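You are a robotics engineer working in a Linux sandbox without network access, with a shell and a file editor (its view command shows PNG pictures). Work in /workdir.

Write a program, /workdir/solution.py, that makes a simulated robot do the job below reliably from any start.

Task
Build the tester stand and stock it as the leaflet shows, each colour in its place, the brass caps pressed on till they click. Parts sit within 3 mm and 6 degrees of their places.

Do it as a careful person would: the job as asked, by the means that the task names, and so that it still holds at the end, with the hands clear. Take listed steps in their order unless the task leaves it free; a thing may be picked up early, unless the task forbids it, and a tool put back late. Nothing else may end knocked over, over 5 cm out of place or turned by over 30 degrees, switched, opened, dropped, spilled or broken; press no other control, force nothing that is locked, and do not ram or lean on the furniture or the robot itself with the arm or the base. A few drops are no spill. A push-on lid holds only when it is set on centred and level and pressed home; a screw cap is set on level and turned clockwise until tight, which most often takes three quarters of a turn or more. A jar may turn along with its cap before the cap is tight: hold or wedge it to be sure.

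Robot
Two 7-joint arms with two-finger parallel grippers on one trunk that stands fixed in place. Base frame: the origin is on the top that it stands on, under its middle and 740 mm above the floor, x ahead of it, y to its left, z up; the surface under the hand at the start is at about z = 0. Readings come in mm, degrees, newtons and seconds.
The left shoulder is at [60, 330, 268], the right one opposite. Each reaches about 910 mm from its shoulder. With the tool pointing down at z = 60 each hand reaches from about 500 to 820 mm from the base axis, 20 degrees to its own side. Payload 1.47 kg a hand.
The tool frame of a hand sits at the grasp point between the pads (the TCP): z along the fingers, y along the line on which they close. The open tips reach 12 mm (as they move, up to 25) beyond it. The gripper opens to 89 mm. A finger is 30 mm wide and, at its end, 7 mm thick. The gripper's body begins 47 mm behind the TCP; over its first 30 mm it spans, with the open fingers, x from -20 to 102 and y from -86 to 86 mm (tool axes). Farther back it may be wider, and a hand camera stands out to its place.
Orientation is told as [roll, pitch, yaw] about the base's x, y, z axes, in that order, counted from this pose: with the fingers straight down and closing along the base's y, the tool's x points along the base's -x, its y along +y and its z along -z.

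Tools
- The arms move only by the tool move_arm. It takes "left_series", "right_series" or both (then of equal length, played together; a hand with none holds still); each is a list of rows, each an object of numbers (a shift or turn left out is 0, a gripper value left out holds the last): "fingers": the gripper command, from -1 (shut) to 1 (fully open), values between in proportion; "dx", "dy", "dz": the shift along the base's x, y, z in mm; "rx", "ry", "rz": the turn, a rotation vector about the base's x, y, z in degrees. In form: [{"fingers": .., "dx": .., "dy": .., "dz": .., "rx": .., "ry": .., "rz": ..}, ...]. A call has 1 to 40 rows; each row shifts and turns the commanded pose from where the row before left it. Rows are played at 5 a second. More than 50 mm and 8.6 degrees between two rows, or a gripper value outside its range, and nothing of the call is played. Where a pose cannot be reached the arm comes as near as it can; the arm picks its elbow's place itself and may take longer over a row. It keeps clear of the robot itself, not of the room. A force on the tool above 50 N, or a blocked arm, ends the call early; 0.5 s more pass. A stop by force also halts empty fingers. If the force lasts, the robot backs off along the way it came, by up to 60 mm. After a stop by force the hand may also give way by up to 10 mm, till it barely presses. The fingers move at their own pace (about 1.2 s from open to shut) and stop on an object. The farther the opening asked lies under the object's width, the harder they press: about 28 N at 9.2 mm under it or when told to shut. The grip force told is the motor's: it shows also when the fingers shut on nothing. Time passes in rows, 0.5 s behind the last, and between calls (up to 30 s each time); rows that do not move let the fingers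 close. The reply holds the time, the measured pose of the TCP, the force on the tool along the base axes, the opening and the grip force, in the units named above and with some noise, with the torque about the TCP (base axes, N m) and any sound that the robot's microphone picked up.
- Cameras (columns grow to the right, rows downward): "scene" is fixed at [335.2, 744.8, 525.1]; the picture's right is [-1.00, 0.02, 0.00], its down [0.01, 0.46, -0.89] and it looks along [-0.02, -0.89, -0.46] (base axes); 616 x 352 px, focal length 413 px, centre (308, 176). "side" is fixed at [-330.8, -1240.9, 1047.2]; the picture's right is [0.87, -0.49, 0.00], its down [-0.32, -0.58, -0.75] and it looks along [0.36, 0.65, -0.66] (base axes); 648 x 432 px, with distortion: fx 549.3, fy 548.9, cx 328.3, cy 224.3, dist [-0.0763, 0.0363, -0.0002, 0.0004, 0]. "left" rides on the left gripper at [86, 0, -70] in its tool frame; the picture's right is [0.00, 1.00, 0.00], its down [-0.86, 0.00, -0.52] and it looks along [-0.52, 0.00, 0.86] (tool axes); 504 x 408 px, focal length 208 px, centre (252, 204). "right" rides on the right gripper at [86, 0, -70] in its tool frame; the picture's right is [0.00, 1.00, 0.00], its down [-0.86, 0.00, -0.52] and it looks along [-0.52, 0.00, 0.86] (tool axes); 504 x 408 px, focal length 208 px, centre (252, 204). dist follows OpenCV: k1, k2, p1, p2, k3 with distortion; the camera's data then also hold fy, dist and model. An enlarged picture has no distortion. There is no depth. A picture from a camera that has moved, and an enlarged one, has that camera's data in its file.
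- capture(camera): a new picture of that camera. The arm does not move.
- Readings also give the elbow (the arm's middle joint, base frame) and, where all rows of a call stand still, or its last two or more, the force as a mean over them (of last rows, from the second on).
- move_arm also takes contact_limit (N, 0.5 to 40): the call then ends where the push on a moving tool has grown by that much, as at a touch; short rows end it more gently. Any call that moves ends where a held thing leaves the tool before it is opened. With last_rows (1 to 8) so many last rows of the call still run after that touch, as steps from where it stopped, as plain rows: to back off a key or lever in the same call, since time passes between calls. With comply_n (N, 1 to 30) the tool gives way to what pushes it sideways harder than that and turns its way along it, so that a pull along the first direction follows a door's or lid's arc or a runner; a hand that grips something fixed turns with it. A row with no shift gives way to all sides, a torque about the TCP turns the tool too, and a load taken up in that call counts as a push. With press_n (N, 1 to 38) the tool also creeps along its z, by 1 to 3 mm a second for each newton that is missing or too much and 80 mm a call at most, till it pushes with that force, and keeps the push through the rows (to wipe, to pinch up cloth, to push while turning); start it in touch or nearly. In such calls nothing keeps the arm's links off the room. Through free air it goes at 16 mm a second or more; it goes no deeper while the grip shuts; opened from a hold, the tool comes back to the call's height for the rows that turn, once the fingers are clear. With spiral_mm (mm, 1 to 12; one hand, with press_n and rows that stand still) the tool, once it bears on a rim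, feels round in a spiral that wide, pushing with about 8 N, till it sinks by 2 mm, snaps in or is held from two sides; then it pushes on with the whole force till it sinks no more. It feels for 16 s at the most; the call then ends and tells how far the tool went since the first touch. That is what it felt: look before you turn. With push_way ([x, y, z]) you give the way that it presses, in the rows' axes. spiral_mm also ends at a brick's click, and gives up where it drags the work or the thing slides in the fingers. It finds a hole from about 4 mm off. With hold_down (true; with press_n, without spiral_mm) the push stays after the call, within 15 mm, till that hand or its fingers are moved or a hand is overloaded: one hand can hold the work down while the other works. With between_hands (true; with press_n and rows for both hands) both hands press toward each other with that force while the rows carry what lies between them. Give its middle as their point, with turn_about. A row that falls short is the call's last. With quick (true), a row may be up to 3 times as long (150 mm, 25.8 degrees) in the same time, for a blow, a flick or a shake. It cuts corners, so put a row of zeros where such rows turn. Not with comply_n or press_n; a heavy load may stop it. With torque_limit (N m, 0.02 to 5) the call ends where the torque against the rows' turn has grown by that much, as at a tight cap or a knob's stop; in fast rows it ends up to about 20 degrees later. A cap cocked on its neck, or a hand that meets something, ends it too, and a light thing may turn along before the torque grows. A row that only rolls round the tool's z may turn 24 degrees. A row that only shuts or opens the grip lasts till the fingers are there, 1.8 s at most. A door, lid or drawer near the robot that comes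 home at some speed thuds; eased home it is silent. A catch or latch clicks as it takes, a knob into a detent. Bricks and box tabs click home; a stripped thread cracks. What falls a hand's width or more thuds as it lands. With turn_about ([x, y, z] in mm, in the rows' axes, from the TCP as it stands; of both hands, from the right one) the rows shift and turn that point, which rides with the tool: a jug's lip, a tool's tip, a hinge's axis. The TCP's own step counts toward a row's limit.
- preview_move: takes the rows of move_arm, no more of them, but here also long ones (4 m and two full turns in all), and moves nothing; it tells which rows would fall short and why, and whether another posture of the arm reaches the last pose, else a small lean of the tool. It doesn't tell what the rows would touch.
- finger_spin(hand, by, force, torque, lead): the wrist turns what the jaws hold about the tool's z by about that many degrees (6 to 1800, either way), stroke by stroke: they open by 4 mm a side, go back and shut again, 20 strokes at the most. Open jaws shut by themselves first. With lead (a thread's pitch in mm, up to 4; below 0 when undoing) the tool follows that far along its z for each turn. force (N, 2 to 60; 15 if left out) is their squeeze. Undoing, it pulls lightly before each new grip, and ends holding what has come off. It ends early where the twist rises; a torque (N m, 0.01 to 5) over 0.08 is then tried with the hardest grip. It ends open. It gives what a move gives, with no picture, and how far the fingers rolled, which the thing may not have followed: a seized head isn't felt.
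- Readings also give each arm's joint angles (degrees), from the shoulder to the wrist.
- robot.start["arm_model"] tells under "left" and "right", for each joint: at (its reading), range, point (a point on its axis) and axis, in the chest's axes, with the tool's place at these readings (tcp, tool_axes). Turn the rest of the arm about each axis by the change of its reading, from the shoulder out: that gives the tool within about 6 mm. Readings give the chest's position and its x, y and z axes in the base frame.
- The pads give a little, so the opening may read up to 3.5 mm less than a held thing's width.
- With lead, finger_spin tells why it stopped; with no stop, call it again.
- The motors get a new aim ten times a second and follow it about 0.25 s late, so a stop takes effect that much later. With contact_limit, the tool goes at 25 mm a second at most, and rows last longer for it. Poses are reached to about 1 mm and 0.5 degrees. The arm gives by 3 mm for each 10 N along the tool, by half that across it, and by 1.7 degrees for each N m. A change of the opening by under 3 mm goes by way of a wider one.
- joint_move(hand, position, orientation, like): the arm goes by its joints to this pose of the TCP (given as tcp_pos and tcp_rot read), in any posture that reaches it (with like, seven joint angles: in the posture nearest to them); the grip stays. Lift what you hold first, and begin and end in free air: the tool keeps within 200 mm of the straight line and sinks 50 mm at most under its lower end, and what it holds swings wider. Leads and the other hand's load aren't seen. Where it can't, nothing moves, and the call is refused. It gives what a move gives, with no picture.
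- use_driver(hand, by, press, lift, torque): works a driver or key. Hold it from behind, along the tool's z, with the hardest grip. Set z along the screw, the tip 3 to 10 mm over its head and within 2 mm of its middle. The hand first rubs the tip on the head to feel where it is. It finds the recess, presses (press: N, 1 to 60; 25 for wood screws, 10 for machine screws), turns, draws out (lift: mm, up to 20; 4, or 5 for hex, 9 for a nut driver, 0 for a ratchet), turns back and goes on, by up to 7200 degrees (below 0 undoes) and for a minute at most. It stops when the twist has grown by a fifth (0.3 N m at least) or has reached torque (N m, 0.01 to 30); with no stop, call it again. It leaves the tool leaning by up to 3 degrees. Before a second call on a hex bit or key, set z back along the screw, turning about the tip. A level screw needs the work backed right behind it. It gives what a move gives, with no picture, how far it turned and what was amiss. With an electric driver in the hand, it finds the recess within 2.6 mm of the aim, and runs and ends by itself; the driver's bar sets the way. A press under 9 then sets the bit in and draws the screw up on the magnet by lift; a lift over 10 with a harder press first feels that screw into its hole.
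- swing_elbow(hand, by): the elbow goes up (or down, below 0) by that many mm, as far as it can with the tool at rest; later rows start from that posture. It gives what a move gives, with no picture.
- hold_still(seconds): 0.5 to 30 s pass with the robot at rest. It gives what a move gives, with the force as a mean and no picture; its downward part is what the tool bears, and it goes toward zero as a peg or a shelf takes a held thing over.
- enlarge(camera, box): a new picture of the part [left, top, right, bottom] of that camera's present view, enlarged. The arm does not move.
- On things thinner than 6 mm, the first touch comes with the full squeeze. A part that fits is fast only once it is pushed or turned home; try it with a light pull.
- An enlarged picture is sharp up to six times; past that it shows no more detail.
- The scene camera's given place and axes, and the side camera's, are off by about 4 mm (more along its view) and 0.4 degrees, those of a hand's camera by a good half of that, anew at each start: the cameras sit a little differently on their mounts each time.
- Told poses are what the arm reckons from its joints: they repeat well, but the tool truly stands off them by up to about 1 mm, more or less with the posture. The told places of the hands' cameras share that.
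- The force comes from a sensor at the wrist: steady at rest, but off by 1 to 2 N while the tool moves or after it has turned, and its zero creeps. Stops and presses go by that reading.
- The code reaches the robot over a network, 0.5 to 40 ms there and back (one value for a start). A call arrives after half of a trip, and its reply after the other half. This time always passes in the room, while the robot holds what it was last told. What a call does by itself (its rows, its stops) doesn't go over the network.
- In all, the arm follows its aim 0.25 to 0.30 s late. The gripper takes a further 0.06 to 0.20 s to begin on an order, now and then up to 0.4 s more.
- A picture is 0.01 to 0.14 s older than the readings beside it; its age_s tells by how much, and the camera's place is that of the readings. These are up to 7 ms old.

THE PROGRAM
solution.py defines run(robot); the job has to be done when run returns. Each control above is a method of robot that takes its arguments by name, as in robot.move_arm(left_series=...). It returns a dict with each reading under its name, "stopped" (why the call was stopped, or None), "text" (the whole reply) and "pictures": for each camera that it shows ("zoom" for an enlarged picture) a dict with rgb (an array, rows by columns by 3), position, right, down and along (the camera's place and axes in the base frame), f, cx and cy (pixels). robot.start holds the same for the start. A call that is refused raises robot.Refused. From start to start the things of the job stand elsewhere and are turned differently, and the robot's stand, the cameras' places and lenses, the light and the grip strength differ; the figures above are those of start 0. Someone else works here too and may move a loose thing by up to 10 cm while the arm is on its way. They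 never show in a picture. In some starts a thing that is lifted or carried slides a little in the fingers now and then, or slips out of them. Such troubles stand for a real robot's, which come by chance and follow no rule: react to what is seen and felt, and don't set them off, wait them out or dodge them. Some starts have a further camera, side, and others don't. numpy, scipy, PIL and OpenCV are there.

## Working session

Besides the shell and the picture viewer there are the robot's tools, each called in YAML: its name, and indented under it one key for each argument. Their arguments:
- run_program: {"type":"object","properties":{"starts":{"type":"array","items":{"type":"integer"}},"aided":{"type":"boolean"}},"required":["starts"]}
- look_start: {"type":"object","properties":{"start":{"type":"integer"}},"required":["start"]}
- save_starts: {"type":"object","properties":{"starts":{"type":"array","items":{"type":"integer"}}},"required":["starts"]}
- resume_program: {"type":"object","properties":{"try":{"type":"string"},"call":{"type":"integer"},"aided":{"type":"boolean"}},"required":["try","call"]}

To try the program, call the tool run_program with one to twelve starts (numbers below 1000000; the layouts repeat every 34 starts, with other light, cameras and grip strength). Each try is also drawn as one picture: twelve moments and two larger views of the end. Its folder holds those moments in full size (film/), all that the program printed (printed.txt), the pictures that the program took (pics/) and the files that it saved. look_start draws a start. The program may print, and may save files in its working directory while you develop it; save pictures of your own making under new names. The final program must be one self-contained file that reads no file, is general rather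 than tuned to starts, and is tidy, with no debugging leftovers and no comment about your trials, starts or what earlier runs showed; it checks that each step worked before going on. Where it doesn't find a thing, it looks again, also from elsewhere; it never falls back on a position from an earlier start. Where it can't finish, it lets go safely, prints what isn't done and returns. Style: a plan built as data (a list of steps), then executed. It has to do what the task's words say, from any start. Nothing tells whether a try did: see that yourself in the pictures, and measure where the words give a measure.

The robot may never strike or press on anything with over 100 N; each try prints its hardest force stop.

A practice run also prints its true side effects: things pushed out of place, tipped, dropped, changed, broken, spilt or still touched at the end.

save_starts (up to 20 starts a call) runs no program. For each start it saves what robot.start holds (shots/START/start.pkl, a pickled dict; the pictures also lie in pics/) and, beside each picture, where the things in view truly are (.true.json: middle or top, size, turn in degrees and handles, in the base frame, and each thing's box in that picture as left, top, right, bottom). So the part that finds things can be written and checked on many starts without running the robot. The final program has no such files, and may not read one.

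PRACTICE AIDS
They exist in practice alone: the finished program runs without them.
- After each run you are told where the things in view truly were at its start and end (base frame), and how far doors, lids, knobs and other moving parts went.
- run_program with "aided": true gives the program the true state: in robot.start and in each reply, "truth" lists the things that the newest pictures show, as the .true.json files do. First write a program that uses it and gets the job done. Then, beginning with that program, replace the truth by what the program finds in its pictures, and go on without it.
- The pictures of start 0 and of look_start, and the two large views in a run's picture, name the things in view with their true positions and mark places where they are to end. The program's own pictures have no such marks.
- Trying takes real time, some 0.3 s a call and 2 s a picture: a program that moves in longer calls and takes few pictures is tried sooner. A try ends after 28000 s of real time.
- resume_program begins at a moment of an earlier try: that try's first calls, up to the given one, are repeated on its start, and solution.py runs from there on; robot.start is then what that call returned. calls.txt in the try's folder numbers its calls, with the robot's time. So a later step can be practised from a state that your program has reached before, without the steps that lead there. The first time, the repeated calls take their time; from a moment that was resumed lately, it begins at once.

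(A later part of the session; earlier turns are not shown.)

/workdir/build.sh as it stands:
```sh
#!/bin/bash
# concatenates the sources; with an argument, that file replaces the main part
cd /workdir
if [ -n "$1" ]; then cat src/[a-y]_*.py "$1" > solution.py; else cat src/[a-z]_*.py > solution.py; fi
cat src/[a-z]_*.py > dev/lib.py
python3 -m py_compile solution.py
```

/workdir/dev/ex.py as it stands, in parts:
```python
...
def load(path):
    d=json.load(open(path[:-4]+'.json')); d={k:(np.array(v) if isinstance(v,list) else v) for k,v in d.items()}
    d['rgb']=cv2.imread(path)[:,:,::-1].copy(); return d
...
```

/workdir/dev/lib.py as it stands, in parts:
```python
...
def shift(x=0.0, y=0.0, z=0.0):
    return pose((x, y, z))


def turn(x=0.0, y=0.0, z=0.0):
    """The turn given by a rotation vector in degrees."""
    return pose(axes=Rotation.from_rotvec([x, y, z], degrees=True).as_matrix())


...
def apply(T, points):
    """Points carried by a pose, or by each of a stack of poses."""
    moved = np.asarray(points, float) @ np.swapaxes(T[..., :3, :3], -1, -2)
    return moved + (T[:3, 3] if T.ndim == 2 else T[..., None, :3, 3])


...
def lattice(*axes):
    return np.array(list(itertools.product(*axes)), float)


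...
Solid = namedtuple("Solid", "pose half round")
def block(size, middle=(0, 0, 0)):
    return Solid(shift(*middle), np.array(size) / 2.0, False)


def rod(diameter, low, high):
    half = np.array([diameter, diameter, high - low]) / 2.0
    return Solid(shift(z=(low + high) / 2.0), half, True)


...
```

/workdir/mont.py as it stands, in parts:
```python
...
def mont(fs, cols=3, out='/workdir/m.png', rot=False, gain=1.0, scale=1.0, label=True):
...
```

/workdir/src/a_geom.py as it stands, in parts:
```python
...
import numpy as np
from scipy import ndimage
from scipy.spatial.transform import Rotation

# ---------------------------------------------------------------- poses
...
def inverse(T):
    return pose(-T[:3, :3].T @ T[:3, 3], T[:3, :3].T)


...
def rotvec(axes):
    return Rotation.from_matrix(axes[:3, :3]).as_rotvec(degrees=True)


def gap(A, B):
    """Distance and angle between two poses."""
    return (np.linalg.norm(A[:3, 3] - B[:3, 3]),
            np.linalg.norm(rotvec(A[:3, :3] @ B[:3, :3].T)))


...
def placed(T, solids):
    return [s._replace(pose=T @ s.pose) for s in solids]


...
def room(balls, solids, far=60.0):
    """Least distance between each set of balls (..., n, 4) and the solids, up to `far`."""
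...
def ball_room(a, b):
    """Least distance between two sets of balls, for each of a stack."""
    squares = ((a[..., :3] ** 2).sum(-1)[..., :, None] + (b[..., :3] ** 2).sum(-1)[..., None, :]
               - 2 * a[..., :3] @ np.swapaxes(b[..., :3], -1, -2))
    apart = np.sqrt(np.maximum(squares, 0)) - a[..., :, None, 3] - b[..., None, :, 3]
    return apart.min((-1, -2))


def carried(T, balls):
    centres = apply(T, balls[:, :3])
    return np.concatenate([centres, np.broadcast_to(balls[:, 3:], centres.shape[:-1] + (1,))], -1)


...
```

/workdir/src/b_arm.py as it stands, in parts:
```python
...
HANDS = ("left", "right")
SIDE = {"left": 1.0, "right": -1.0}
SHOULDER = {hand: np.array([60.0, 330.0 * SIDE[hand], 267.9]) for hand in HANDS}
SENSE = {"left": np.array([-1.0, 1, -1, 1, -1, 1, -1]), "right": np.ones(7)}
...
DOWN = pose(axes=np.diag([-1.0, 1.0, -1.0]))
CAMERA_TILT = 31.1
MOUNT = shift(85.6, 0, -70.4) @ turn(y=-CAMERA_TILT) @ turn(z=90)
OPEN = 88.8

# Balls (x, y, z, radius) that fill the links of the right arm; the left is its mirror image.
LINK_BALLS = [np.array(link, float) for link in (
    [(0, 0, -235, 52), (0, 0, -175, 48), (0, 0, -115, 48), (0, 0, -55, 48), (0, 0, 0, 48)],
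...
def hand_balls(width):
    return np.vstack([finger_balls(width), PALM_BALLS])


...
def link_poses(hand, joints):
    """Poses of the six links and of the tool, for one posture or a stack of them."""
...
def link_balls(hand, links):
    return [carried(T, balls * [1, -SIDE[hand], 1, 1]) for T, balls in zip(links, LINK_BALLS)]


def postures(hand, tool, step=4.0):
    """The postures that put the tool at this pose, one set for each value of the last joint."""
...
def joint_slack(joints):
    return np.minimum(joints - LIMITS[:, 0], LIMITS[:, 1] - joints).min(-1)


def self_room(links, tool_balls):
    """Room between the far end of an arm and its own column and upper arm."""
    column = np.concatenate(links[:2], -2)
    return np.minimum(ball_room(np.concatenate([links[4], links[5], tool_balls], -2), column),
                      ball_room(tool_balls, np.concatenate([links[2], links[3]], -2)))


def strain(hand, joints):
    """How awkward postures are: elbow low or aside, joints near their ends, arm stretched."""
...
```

```bash
cd /workdir; cat runs/011_start1/calls.txt | head -30; python3 - <<'E'
import pickle
s=pickle.load(open('shots/3/start.pkl','rb'))
print([k for k in s]); print({k:v for k,v in s['pictures']['left'].items() if k!='rgb'})
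print(s['text'])
for i in range(20):
    s=pickle.load(open(f'shots/{i}/start.pkl','rb'))
    print(i,s['left_tcp_pos'],s['right_tcp_pos'],s['left_tcp_rot'],s['right_tcp_rot'],s['chest position'],list(s['pictures']),[round(x) for x in s['pictures']['scene']['position']])
E
python3 mont.py -c 3 -g 1.3 shots/{1,3,8,11,12,17}/pics/000_scene.png
```

```text
1 3.4 s joint_move
2 5.2 s joint_move
3 6.0 s joint_move
4 6.0 s enlarge
5 7.7 s joint_move
6 7.7 s enlarge
7 10.1 s joint_move
8 10.1 s enlarge
9 12.4 s joint_move
10 18.1 s joint_move
11 19.5 s move_arm
12 20.9 s move_arm
13 22.4 s move_arm
14 27.2 s joint_move
15 31.8 s joint_move
16 33.1 s move_arm
17 34.5 s move_arm
18 36.0 s move_arm
19 40.7 s joint_move
20 41.5 s joint_move
21 43.8 s joint_move
22 45.6 s move_arm
23 46.4 s move_arm
24 47.5 s move_arm
25 49.6 s joint_move
26 51.0 s move_arm
27 53.5 s move_arm
28 55.0 s move_arm
29 58.8 s joint_move
30 60.6 s move_arm
['stopped', 'text', 't', 'left_tcp_pos', 'left_tcp_rot', 'left_force', 'left_ft_torque', 'left_width', 'left_grasp_force', 'left_joint angles', 'left_elbow', 'right_tcp_pos', 'right_tcp_rot', 'right_force', 'right_ft_torque', 'right_width', 'right_grasp_force', 'right_joint angles', 'right_elbow', 'chest position', 'chest axes', 'pictures', 'arm_model']
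{'position': array([405.1,  86.2, 402.6]), 'right': array([-0.0011,  1.    , -0.0011]), 'down': array([0.8568, 0.0014, 0.5157]), 'along': array([ 5.157e-01, -4.000e-04, -8.568e-01]), 'f': 208.2, 'cx': 252.0, 'cy': 204.0, 'age_s': 0.047}
t: 0.0
left_tcp_pos: [490.3, 86.9, 331.7]
left_tcp_rot: [0.0, 0.0, 0.1]
left_force: [0.0, 0.0, 0.0]
left_ft_torque: [0.0, 0.0, 0.0]
left_width: 88.8
left_grasp_force: 0.0
left_joint angles: [14.9, 3.1, 15.1, 96.4, -0.8, 80.6, -149.9]
left_elbow: [121.1, 300.0, 557.9]
right_tcp_pos: [381.8, -332.6, 304.3]
right_tcp_rot: [0.0, 0.0, 0.0]
right_force: [0.0, 0.0, 0.0]
right_ft_torque: [0.0, 0.0, 0.0]
right_width: 88.8
right_grasp_force: 0.1
right_joint angles: [73.8, -56.8, -46.8, 129.5, -37.8, 95.4, -140.6]
right_elbow: [34.1, -557.0, 458.1]
chest position: [-0.1, -0.2, 268.0]
chest axes: [[1.0, 0.0004, 0.0], [-0.0004, 1.0, 0.0], [0.0, 0.0, 1.0]]
0 [387.4, -54.8, 307.6] [358.7, -531.2, 315.4] [0.0, 0.0, 0.0] [-0.1, 0.0, 0.0] [-0.0, -0.0, 267.8] ['scene', 'right', 'left', 'side'] [335, 745, 525]
1 [390.5, -29.2, 331.3] [346.3, -507.2, 343.9] [0.1, -0.2, -0.1] [0.0, 0.0, 0.0] [-0.2, -0.0, 268.0] ['scene', 'right', 'left', 'side'] [337, 1125, 692]
2 [317.1, 45.7, 376.5] [390.0, -248.7, 301.9] [0.0, 0.0, 0.1] [0.0, 0.0, 0.0] [0.2, 0.2, 268.0] ['scene', 'right', 'left', 'side'] [626, 1124, 556]
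3 [490.3, 86.9, 331.7] [381.8, -332.6, 304.3] [0.0, 0.0, 0.1] [0.0, 0.0, 0.0] [-0.1, -0.2, 268.0] ['scene', 'right', 'left', 'side'] [578, 866, 383]
4 [372.7, 119.7, 333.0] [427.7, -265.8, 286.6] [0.0, 0.0, 0.0] [0.0, 0.0, 0.0] [0.1, -0.0, 268.1] ['scene', 'right', 'left', 'side'] [287, 900, 502]
5 [384.9, 72.5, 304.6] [335.6, -202.5, 367.7] [0.0, 0.0, 0.0] [0.0, 0.1, -0.1] [-0.0, -0.1, 267.9] ['scene', 'right', 'left', 'side'] [-93, -11, 791]
6 [317.2, -44.8, 379.9] [186.4, -710.3, 307.4] [0.0, 0.0, 0.0] [0.0, 0.0, 0.0] [0.0, 0.1, 268.1] ['scene', 'right', 'left', 'side'] [-97, -22, 790]
7 [381.9, 87.4, 373.8] [360.5, -152.8, 320.8] [0.0, 0.0, 0.0] [0.1, -0.1, 0.0] [0.0, -0.1, 267.9] ['scene', 'right', 'left', 'side'] [298, 919, 539]
8 [401.1, 489.0, 310.7] [390.3, 31.1, 277.9] [0.0, 0.0, 0.0] [0.0, 0.0, 0.0] [-0.1, 0.1, 267.9] ['scene', 'right', 'left', 'side'] [191, 1220, 427]
9 [354.5, 167.0, 349.6] [360.1, -152.8, 316.3] [0.0, -0.1, 0.0] [0.0, 0.0, 0.0] [-0.0, -0.0, 268.1] ['scene', 'right', 'left', 'side'] [535, -991, 612]
10 [374.3, 116.4, 326.3] [346.4, -182.4, 383.4] [0.0, -0.1, 0.1] [0.0, 0.0, 0.1] [0.0, 0.1, 268.0] ['scene', 'right', 'left', 'side'] [59, 912, 464]
11 [390.7, 30.6, 302.5] [337.2, -317.0, 378.9] [0.1, 0.0, 0.0] [-0.1, 0.0, 0.1] [-0.0, -0.1, 268.0] ['scene', 'right', 'left', 'side'] [73, 774, 439]
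12 [338.5, 196.9, 342.9] [430.0, -170.1, 303.8] [0.2, 0.1, 0.0] [-0.1, 0.0, 0.0] [0.0, 0.1, 267.9] ['scene', 'right', 'left', 'side'] [52, 913, 524]
13 [374.8, 113.4, 361.9] [368.3, -135.0, 383.6] [0.0, 0.0, 0.0] [0.0, -0.1, 0.1] [-0.0, 0.0, 268.0] ['scene', 'right', 'left', 'side'] [309, 851, 446]
14 [389.7, 39.6, 312.2] [418.4, -331.9, 294.2] [0.0, 0.0, 0.1] [0.0, -0.1, 0.0] [-0.0, -0.0, 268.1] ['scene', 'right', 'left', 'side'] [590, 837, 533]
15 [378.1, 267.9, 346.4] [434.2, -329.6, 346.3] [0.0, 0.1, 0.1] [0.0, -0.1, 0.0] [0.1, -0.0, 268.0] ['scene', 'right', 'left', 'side'] [-97, 2, 786]
16 [373.4, 118.1, 312.2] [353.9, -167.3, 366.4] [0.0, 0.0, 0.0] [0.1, 0.0, 0.0] [0.0, 0.1, 268.0] ['scene', 'right', 'left', 'side'] [326, 954, 513]
17 [387.6, 53.4, 313.2] [395.9, -239.8, 281.9] [0.0, 0.1, -0.1] [0.0, 0.0, 0.0] [-0.1, 0.0, 268.0] ['scene', 'right', 'left', 'side'] [277, -1111, 548]
18 [379.1, 97.6, 315.9] [382.7, -260.3, 344.9] [0.0, 0.0, 0.0] [0.0, 0.0, 0.1] [0.3, -0.0, 268.1] ['scene', 'right', 'left', 'side'] [132, 823, 637]
19 [408.7, 216.6, 303.5] [356.0, -162.7, 377.0] [-0.1, -0.1, 0.2] [0.0, 0.1, 0.0] [0.0, -0.1, 268.1] ['scene', 'right', 'left', 'side'] [616, 958, 474]
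```

View /workdir/m.png

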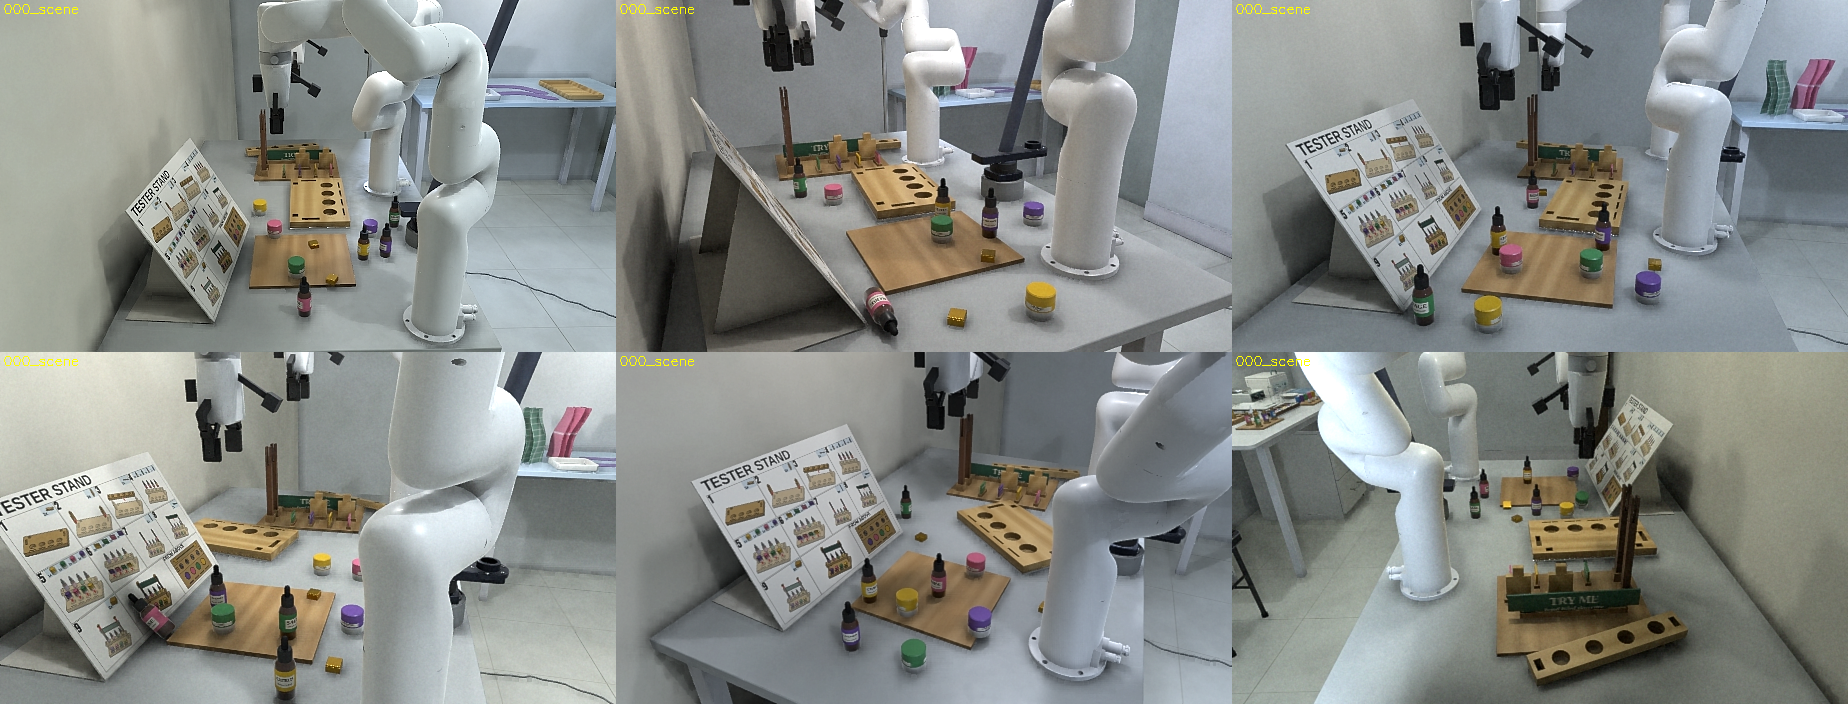

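```bash
cd /workdir; python3 mont.py -c 3 -g 1.3 shots/{1,3,5,8,9,12}/pics/000_side.png
```

```text
(no output)
```

View /workdir/m.png

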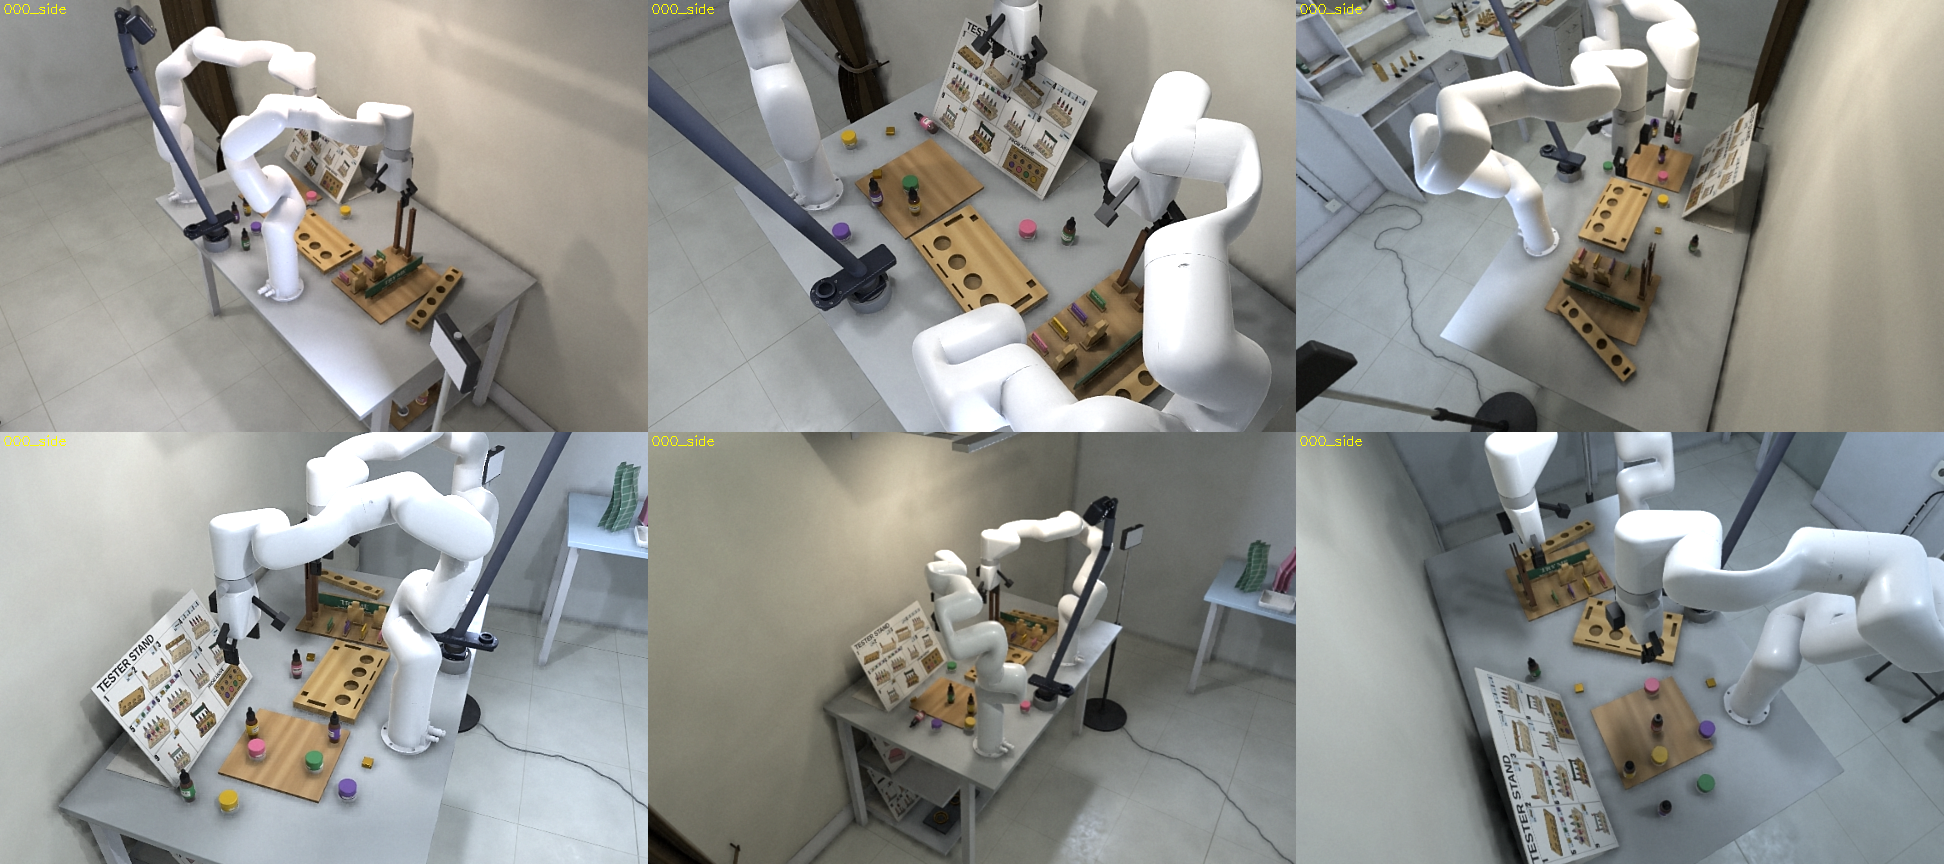

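```bash
cd /workdir; cat > dev/pole.py <<'E'
import sys; sys.path[:0]=['/workdir/dev','/workdir']
from lib import *
import json
from mont import mont
def P(d,X):
    q=(np.asarray(X,float)-d['position'])@np.array([d['right'],d['down'],d['along']]).T
    x=q[:,:2]/q[:,2:]; 
    if 'dist' in d: r2=(x**2).sum(1,keepdims=True); x=x*(1+d['dist'][0]*r2+d['dist'][1]*r2**2)
    return x*d['f']+[d['cx'],d['cy']]
S=[rod(90,0,88),block((180,50,14),(-15,0,92)),Solid(shift(-25,0,95)@turn(y=-18)@shift(z=320),np.array([17,17,320.]),True),block((170,100,140),(-160,0,760))]
ims=[]
for s,c in [(1,'side'),(3,'side'),(8,'side'),(9,'side'),(3,'scene'),(5,'side')]:
    d=json.load(open(f'shots/{s}/pics/000_{c}.json')); im=cv2.resize(cv2.imread(f'shots/{s}/pics/000_{c}.png'),None,fx=2,fy=2)
    im=np.clip(im*1.4,0,255).astype(np.uint8)
    for so in S:
        h=so.half
        if so.round:
            a=np.linspace(0,2*np.pi,13); pts=np.array([(h[0]*np.cos(t),h[0]*np.sin(t),z) for t in a for z in(-h[2],h[2])])
        else: pts=lattice(*[(-x,x) for x in h])
        uv=P(d,apply(so.pose,pts))*2
        cv2.polylines(im,[cv2.convexHull(uv.astype(np.int32))],True,(0,0,255),1)
    u,v=(P(d,[[-60,0,300 if s in(1,9) else 150]])[0]*2).astype(int)
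    im=cv2.copyMakeBorder(im,400,400,400,400,0)[v:v+640,u+150:u+650]
    ims.append(im)
mont(ims,3)
E
python3 dev/pole.py
```

```text
(no output)
```

View /workdir/m.png

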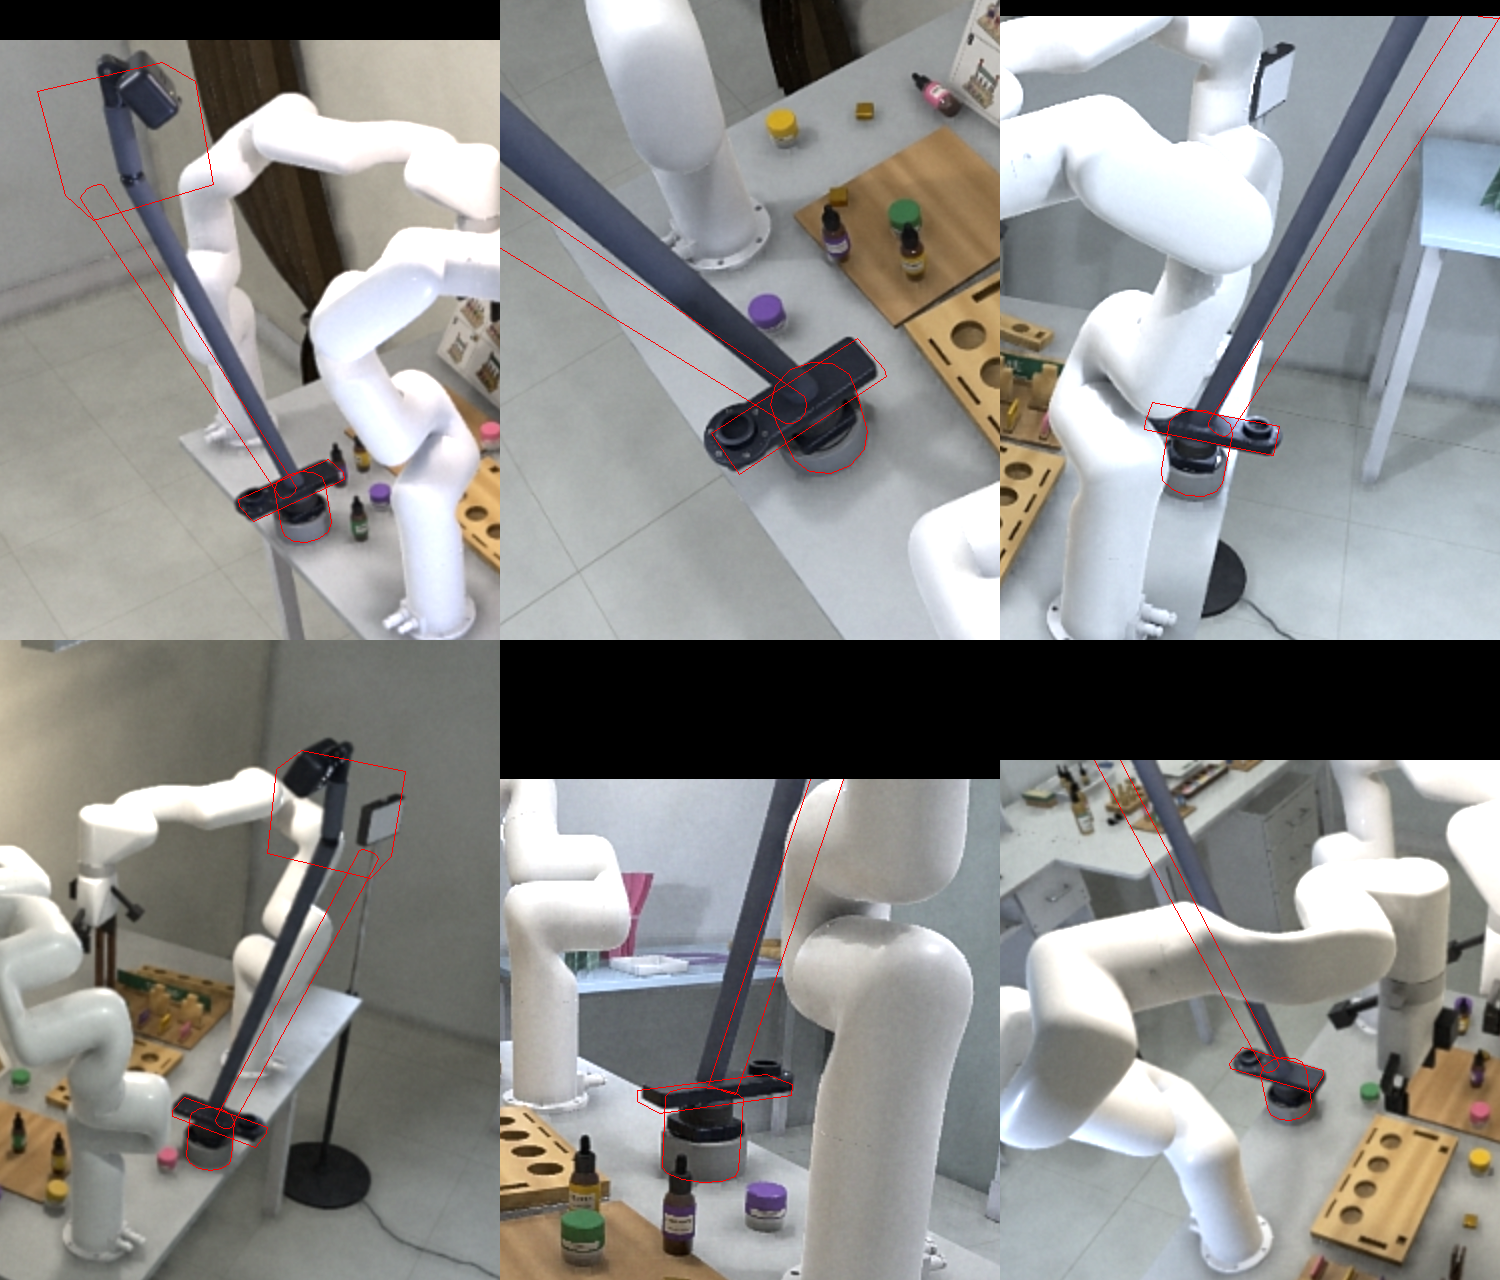

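```bash
cd /workdir; python3 - <<'E'
import re
s=open('src/a_geom.py').read()
s=s.replace("from scipy import ndimage\n","from scipy import ndimage\nfrom scipy.sparse.csgraph import dijkstra\n")
s=s.rstrip('\n')+'''


def shadowed(eye, points, balls):
    """Which points lie behind one of the balls, seen from the eye."""
    way, centres = points - eye, balls[:, :3] - eye
    length = np.linalg.norm(way, axis=1, keepdims=True)
    along = np.clip(way / length @ centres.T, 0, length)
    squares = (centres ** 2).sum(1) - 2 * along * (way / length @ centres.T) + along ** 2
    return (squares < balls[:, 3] ** 2).any(1)


'''
open('src/a_geom.py','w').write(s)
s=open('src/b_arm.py').read()
s=s.replace('''OPEN = 88.8
''','''OPEN = 88.8
PARKED = {hand: np.array([-95.0, -10, 0, 100, 0, 110, 0]) * [SIDE[hand] * -SENSE[hand][0], 1, 1, 1, 1, 1, 1]
          for hand in HANDS}
''').replace('''[SIDE[hand] * -SENSE[hand][0], 1, 1, 1, 1, 1, 1]
          for hand in HANDS}''','''1 for hand in HANDS}''')
s=re.sub(r"PARKED = .*\n","PARKED = np.array([-95.0, -10, 0, 100, 0, 110, 0])\n",s)
s=s.replace('''# Balls (x, y, z, radius)''','''# The camera mast, the feet of the arms, the table top and the wall behind it.
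MAST = [rod(92, 0, 88), block((180, 52, 16), (-17, 0, 92)), block((130, 100, 150), (-135, 0, 780)),
        *placed(shift(-3, 0, 95) @ turn(y=-15), [rod(38, 0, 640)])]
FEET = [solid for hand in HANDS for solid in placed(
    shift(*SHOULDER[hand][:2]), [rod(130, 0, 12), block((50, 60, 50), (-65, 0, 35))])]
TABLE = block((4000, 4000, 200), (0, 0, -100))
WALL = block((200, 4000, 4000), (870, 0, 0))

# Balls (x, y, z, radius)''')
open('src/b_arm.py','w').write(s.rstrip('\n')+'\n\n\n')
E
cat > src/e_motion.py <<'E'
# ---------------------------------------------------------------- moving

CRUISE = 120.0


class Setback(Exception):
    """A step did not work out and has to be planned afresh."""


class Arm:
    """One arm: its readings, its commanded pose, its camera's error and what it holds."""

    def __init__(self, hand):
        self.hand = hand
        self.mount = np.eye(4)
        self.aim = self.load = self.hold = None

    def read(self, reply):
        def value(name):
            return np.array(reply[f"{self.hand}_{name}"], float)

        attitude = Rotation.from_euler("xyz", value("tcp_rot"), degrees=True).as_matrix()
        self.tool = pose(value("tcp_pos"), attitude) @ DOWN
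        self.joints, self.force = value("joint angles"), value("force")
        self.width, self.squeeze = float(value("width")), float(value("grasp_force"))
        if self.aim is None or max(gap(self.aim, self.tool)) > 2.5:
            self.aim = self.tool
        if self.load:
            self.load.pose = self.tool @ self.hold

    def body(self):
        """Balls that fill the hand and its load, in the tool frame."""
        balls = hand_balls(self.width)
        return np.vstack([balls, carried(self.hold, self.load.kind.balls)]) if self.load else balls

    def limbs(self):
        return np.vstack(link_balls(self.hand, link_poses(self.hand, self.joints)))

    def balls(self):
        return np.vstack([self.limbs(), carried(self.tool, self.body())])


class Mover:
    """Moves the two arms among the things that are known to stand on the table."""

    def __init__(self, robot):
        self.robot = robot
        self.arms = {hand: Arm(hand) for hand in HANDS}
        self.things = []
        self.random = np.random.default_rng(0)
        self.read(robot.start)

    def read(self, reply):
        for arm in self.arms.values():
            arm.read(reply)
        return reply

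    def other(self, arm):
        return self.arms[HANDS[arm.hand == HANDS[0]]]

    def solids(self, *but):
        held = [arm.load for arm in self.arms.values()]
        return [solid for thing in self.things if thing.pose is not None
                and thing not in but and thing not in held for solid in thing.solids()]

    def arm_room(self, arm, joints, body, solids, others=None):
        """Room to spare for the links in each posture, also to the robot itself."""
        links = link_poses(arm.hand, joints)
        limbs, tool = link_balls(arm.hand, links), carried(links[-1], body)
        moving = np.concatenate(limbs[1:], -2)
        far_end = np.concatenate([moving, tool], -2)
        others = self.other(arm).balls() if others is None else others
        return np.min([room(moving, solids + [TABLE, WALL]) - 20, room(moving, MAST) - 25,
                       self_room(limbs, tool) - 32, ball_room(far_end, others) - 35], 0)

    def leeway(self, arm, joints, floor):
        """Room to spare in each posture for an arm on its way."""
        body, solids = arm.body(), self.solids()
        tool = carried(link_poses(arm.hand, joints)[-1], body)
        return np.min([self.arm_room(arm, joints, body, solids),
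                       room(tool, solids + MAST + [WALL]) - 30,
                       (tool[..., 2] - tool[..., 3]).min(-1) - floor], 0)

    def open_way(self, arm, a, b, spare, floor):
        """Whether the joints can go straight from a to b; `spare` is the leeway at both ends."""
        count = int(np.clip(np.abs((b - a) * [1, 1, 1, 0.8, 0.5, 0.5, 0.3]).sum() / 3, 3, 60))
        joints = np.linspace(a, b, count + 1)
        path = link_poses(arm.hand, joints)[-1][:, :3, 3]
        bulge = np.linalg.norm(path - np.linspace(path[0], path[-1], count + 1), axis=1).max()
        if bulge > 150 or path[:, 2].min() < min(path[0, 2], path[-1, 2]) - 35:
            return False
        from_ends = np.abs(joints[:, None] - [a, b]).max(-1)
        needed = np.minimum(np.min(spare + from_ends / 4, 1), 0) - 2
        return all((self.leeway(arm, joints[part], floor) >= needed[part]).all()
                   for part in (slice(2, None, 4), np.arange(count + 1) % 4 != 2))

    def nearest_posture(self, arm, tool, like):
        joints = postures(arm.hand, tool, 2.0)
        return joints[np.argmin(((joints - like) ** 2).sum(1))] if len(joints) else None

    def stopovers(self, arm, goal, count):
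        """Postures that a way round things may lead through."""
        out = [PARKED]
        for end in (arm.joints, goal):
            tool = link_poses(arm.hand, end)[-1]
            out += [self.nearest_posture(arm, shift(z=lift) @ tool, end) for lift in (50, 110, 190, 280)]
        out = [joints for joints in out if joints is not None]
        pairs = np.array(out + [arm.joints, goal])[self.random.integers(len(out) + 2, size=(2, count))]
        share = self.random.random((count, 1))
        scatter = self.random.normal(size=(count, 7)) * self.random.uniform(0, 40, (count, 1))
        mixed = pairs[0] * share + pairs[1] * (1 - share) + scatter
        return np.vstack([out, mixed[joint_slack(mixed) > 4]])

    def route(self, arm, goal, floor):
        """The postures along a short free way to the goal."""
        nodes = np.array([arm.joints, goal])
        spare = self.leeway(arm, nodes, floor)
        tested = {}
        for count in (0, 40, 150, 400):
            if count:
                extra = self.stopovers(arm, goal, count)
                leeway = self.leeway(arm, extra, floor)
                nodes, spare = np.vstack([nodes, extra[leeway > 0]]), np.r_[spare, leeway[leeway > 0]]
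            change = np.abs(nodes[:, None] - nodes)
            cost = 45 + change.max(-1) + change[..., :6].sum(-1) / 2
            cost[change[..., :6].max(-1) > 110] = np.inf
            for _ in range(count + 2):
                for pair, free in tested.items():
                    if not free:
                        cost[pair] = cost[pair[::-1]] = np.inf
                before = dijkstra(cost, indices=0, return_predecessors=True)[1]
                if before[1] < 0:
                    break
                chain = [1]
                while chain[0]:
                    chain.insert(0, before[chain[0]])
                for a, b in zip(chain, chain[1:]):
                    if (a, b) not in tested:
                        tested[a, b] = self.open_way(arm, nodes[a], nodes[b], spare[[a, b]], floor)
                    if not tested[a, b]:
                        break
                else:
                    return nodes[chain[1:]]
        raise Setback(f"no free way for the {arm.hand} arm")

    def swing(self, arm, joints, splits=2):
        tool = link_poses(arm.hand, joints)[-1]
        attitude = Rotation.from_matrix((tool @ DOWN)[:3, :3]).as_euler("xyz", degrees=True)
        try:
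            reply = self.robot.joint_move(hand=arm.hand, position=tool[:3, 3].tolist(),
                                          orientation=attitude.tolist(), like=joints.tolist())
        except self.robot.Refused:
            if not splits:
                raise Setback(f"the {arm.hand} arm refused a move") from None
            self.swing(arm, (arm.joints + joints) / 2, splits - 1)
            return self.swing(arm, joints, splits - 1)
        arm.aim = tool
        if self.read(reply)["stopped"]:
            raise Setback(f"the {arm.hand} arm was stopped: {reply['stopped']}")

    def travel(self, arm, goal, floor=CRUISE):
        """Takes the arm to a posture, with hand and load above the loose things."""
        if np.abs(arm.joints - goal).max() > 1:
            for joints in self.route(arm, goal, floor):
                self.swing(arm, joints)

    def park(self, arm):
        if np.abs(arm.joints - PARKED).max() > 12:
            self.travel(arm, PARKED)

    def play(self, arm, rows, **options):
        reply = self.robot.move_arm(**{f"{arm.hand}_series": rows}, **options)
        self.read(reply)
        if reply["stopped"] or "press_n" in options:
            arm.aim = arm.tool
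        return reply

    def glide(self, arm, tool, step=30.0, **options):
        """Takes the tool straight to a pose; tells whether it got there without a stop."""
        change = np.r_[tool[:3, 3] - arm.aim[:3, 3], rotvec(tool @ inverse(arm.aim))]
        count = max(np.linalg.norm(change[:3]) / step, np.linalg.norm(change[3:]) / 7, 1)
        count = min(int(np.ceil(count)), 40)
        row = dict(zip(("dx", "dy", "dz", "rx", "ry", "rz"), (change / count).tolist()))
        arm.aim = tool
        return not self.play(arm, [row] * count, **options)["stopped"]

    def fingers(self, arm, width):
        self.play(arm, [{"fingers": float(np.clip(2 * width / OPEN - 1, -1, 1))}])


E
cat > dev/survey_main.py <<'E'
import pickle, time
def cam_pose(x,y,z,yaw):
    return shift(x,y,z) @ turn(z=yaw) @ turn(y=CAMERA_TILT) @ DOWN @ shift(*-MOUNT[:3,3])
def run(robot):
    m=Mover(robot); out=[]; t0=time.time()
    class Th:
        pose=np.eye(4)
        def solids(s): return [block((700,1600,245),(450,0,122))]
    m.things=[Th()]
    for hand in HANDS: 
        try: m.park(m.arms[hand])
        except Setback as e: print(e)
    scene=robot.capture(camera='scene')['pictures']['scene']
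    for hand in HANDS:
        arm=m.arms[hand]; s=SIDE[hand]
        for y,o in ((520,1),(270,1),(400,-1),(130,-1)):
            T=cam_pose(330,s*y,470,90*s*o)
            Q=postures(hand,T); c=strain(hand,Q)+np.abs(Q-arm.joints).max(1)/200+100*(m.leeway(arm,Q,CRUISE)<0)
            q=Q[np.argmin(c)]; t=time.process_time(); R=m.route(arm,q,CRUISE); t=time.process_time()-t
            for j in R: m.swing(arm,j)
            print(hand,y,o,q.round(),len(R),'cost %.1f cpu %.2f'%(c.min(),t),'dq %.1f'%np.abs(arm.joints-q).max())
            p=robot.enlarge(camera=hand,box=[84,0,420,272])['pictures']['zoom']
            out.append(dict(hand=hand,pic=p,joints={h:a.joints for h,a in m.arms.items()},tool=arm.tool,width=arm.width))
        m.park(arm)
    pickle.dump(dict(views=out,scene=scene),open('survey.pkl','wb'))
    print('real',time.time()-t0)
E
./build.sh dev/survey_main.py; python3 - <<'E'
import sys; sys.path[:0]=['/workdir/dev']
from lib import *
for h in HANDS: print([T[:3,3].round() for T in link_poses(h,PARKED)], link_poses(h,PARKED)[-1].round(2))
E
```

```text
[array([ 60., 330., 268.]), array([ 60., 330., 268.]), array([ 60., 331., 566.]), array([ 60., 331., 566.]), array([ 30., 672., 643.]), array([ 30., 672., 643.]), array([ 31., 659., 385.])] [[-8.0000e-02  1.0000e+00  3.0000e-02  3.1210e+01]
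 [ 9.4000e-01  9.0000e-02 -3.4000e-01  6.5907e+02]
 [-3.4000e-01  0.0000e+00 -9.4000e-01  3.8516e+02]
 [ 0.0000e+00  0.0000e+00  0.0000e+00  1.0000e+00]]
[array([  60., -330.,  268.]), array([  60., -330.,  268.]), array([  60., -331.,  566.]), array([  60., -331.,  566.]), array([  30., -672.,  643.]), array([  30., -672.,  643.]), array([  31., -659.,  385.])] [[-8.0000e-02 -1.0000e+00  3.0000e-02  3.1210e+01]
 [-9.4000e-01  9.0000e-02  3.4000e-01 -6.5907e+02]
 [-3.4000e-01  0.0000e+00 -9.4000e-01  3.8516e+02]
 [ 0.0000e+00  0.0000e+00  0.0000e+00  1.0000e+00]]
```

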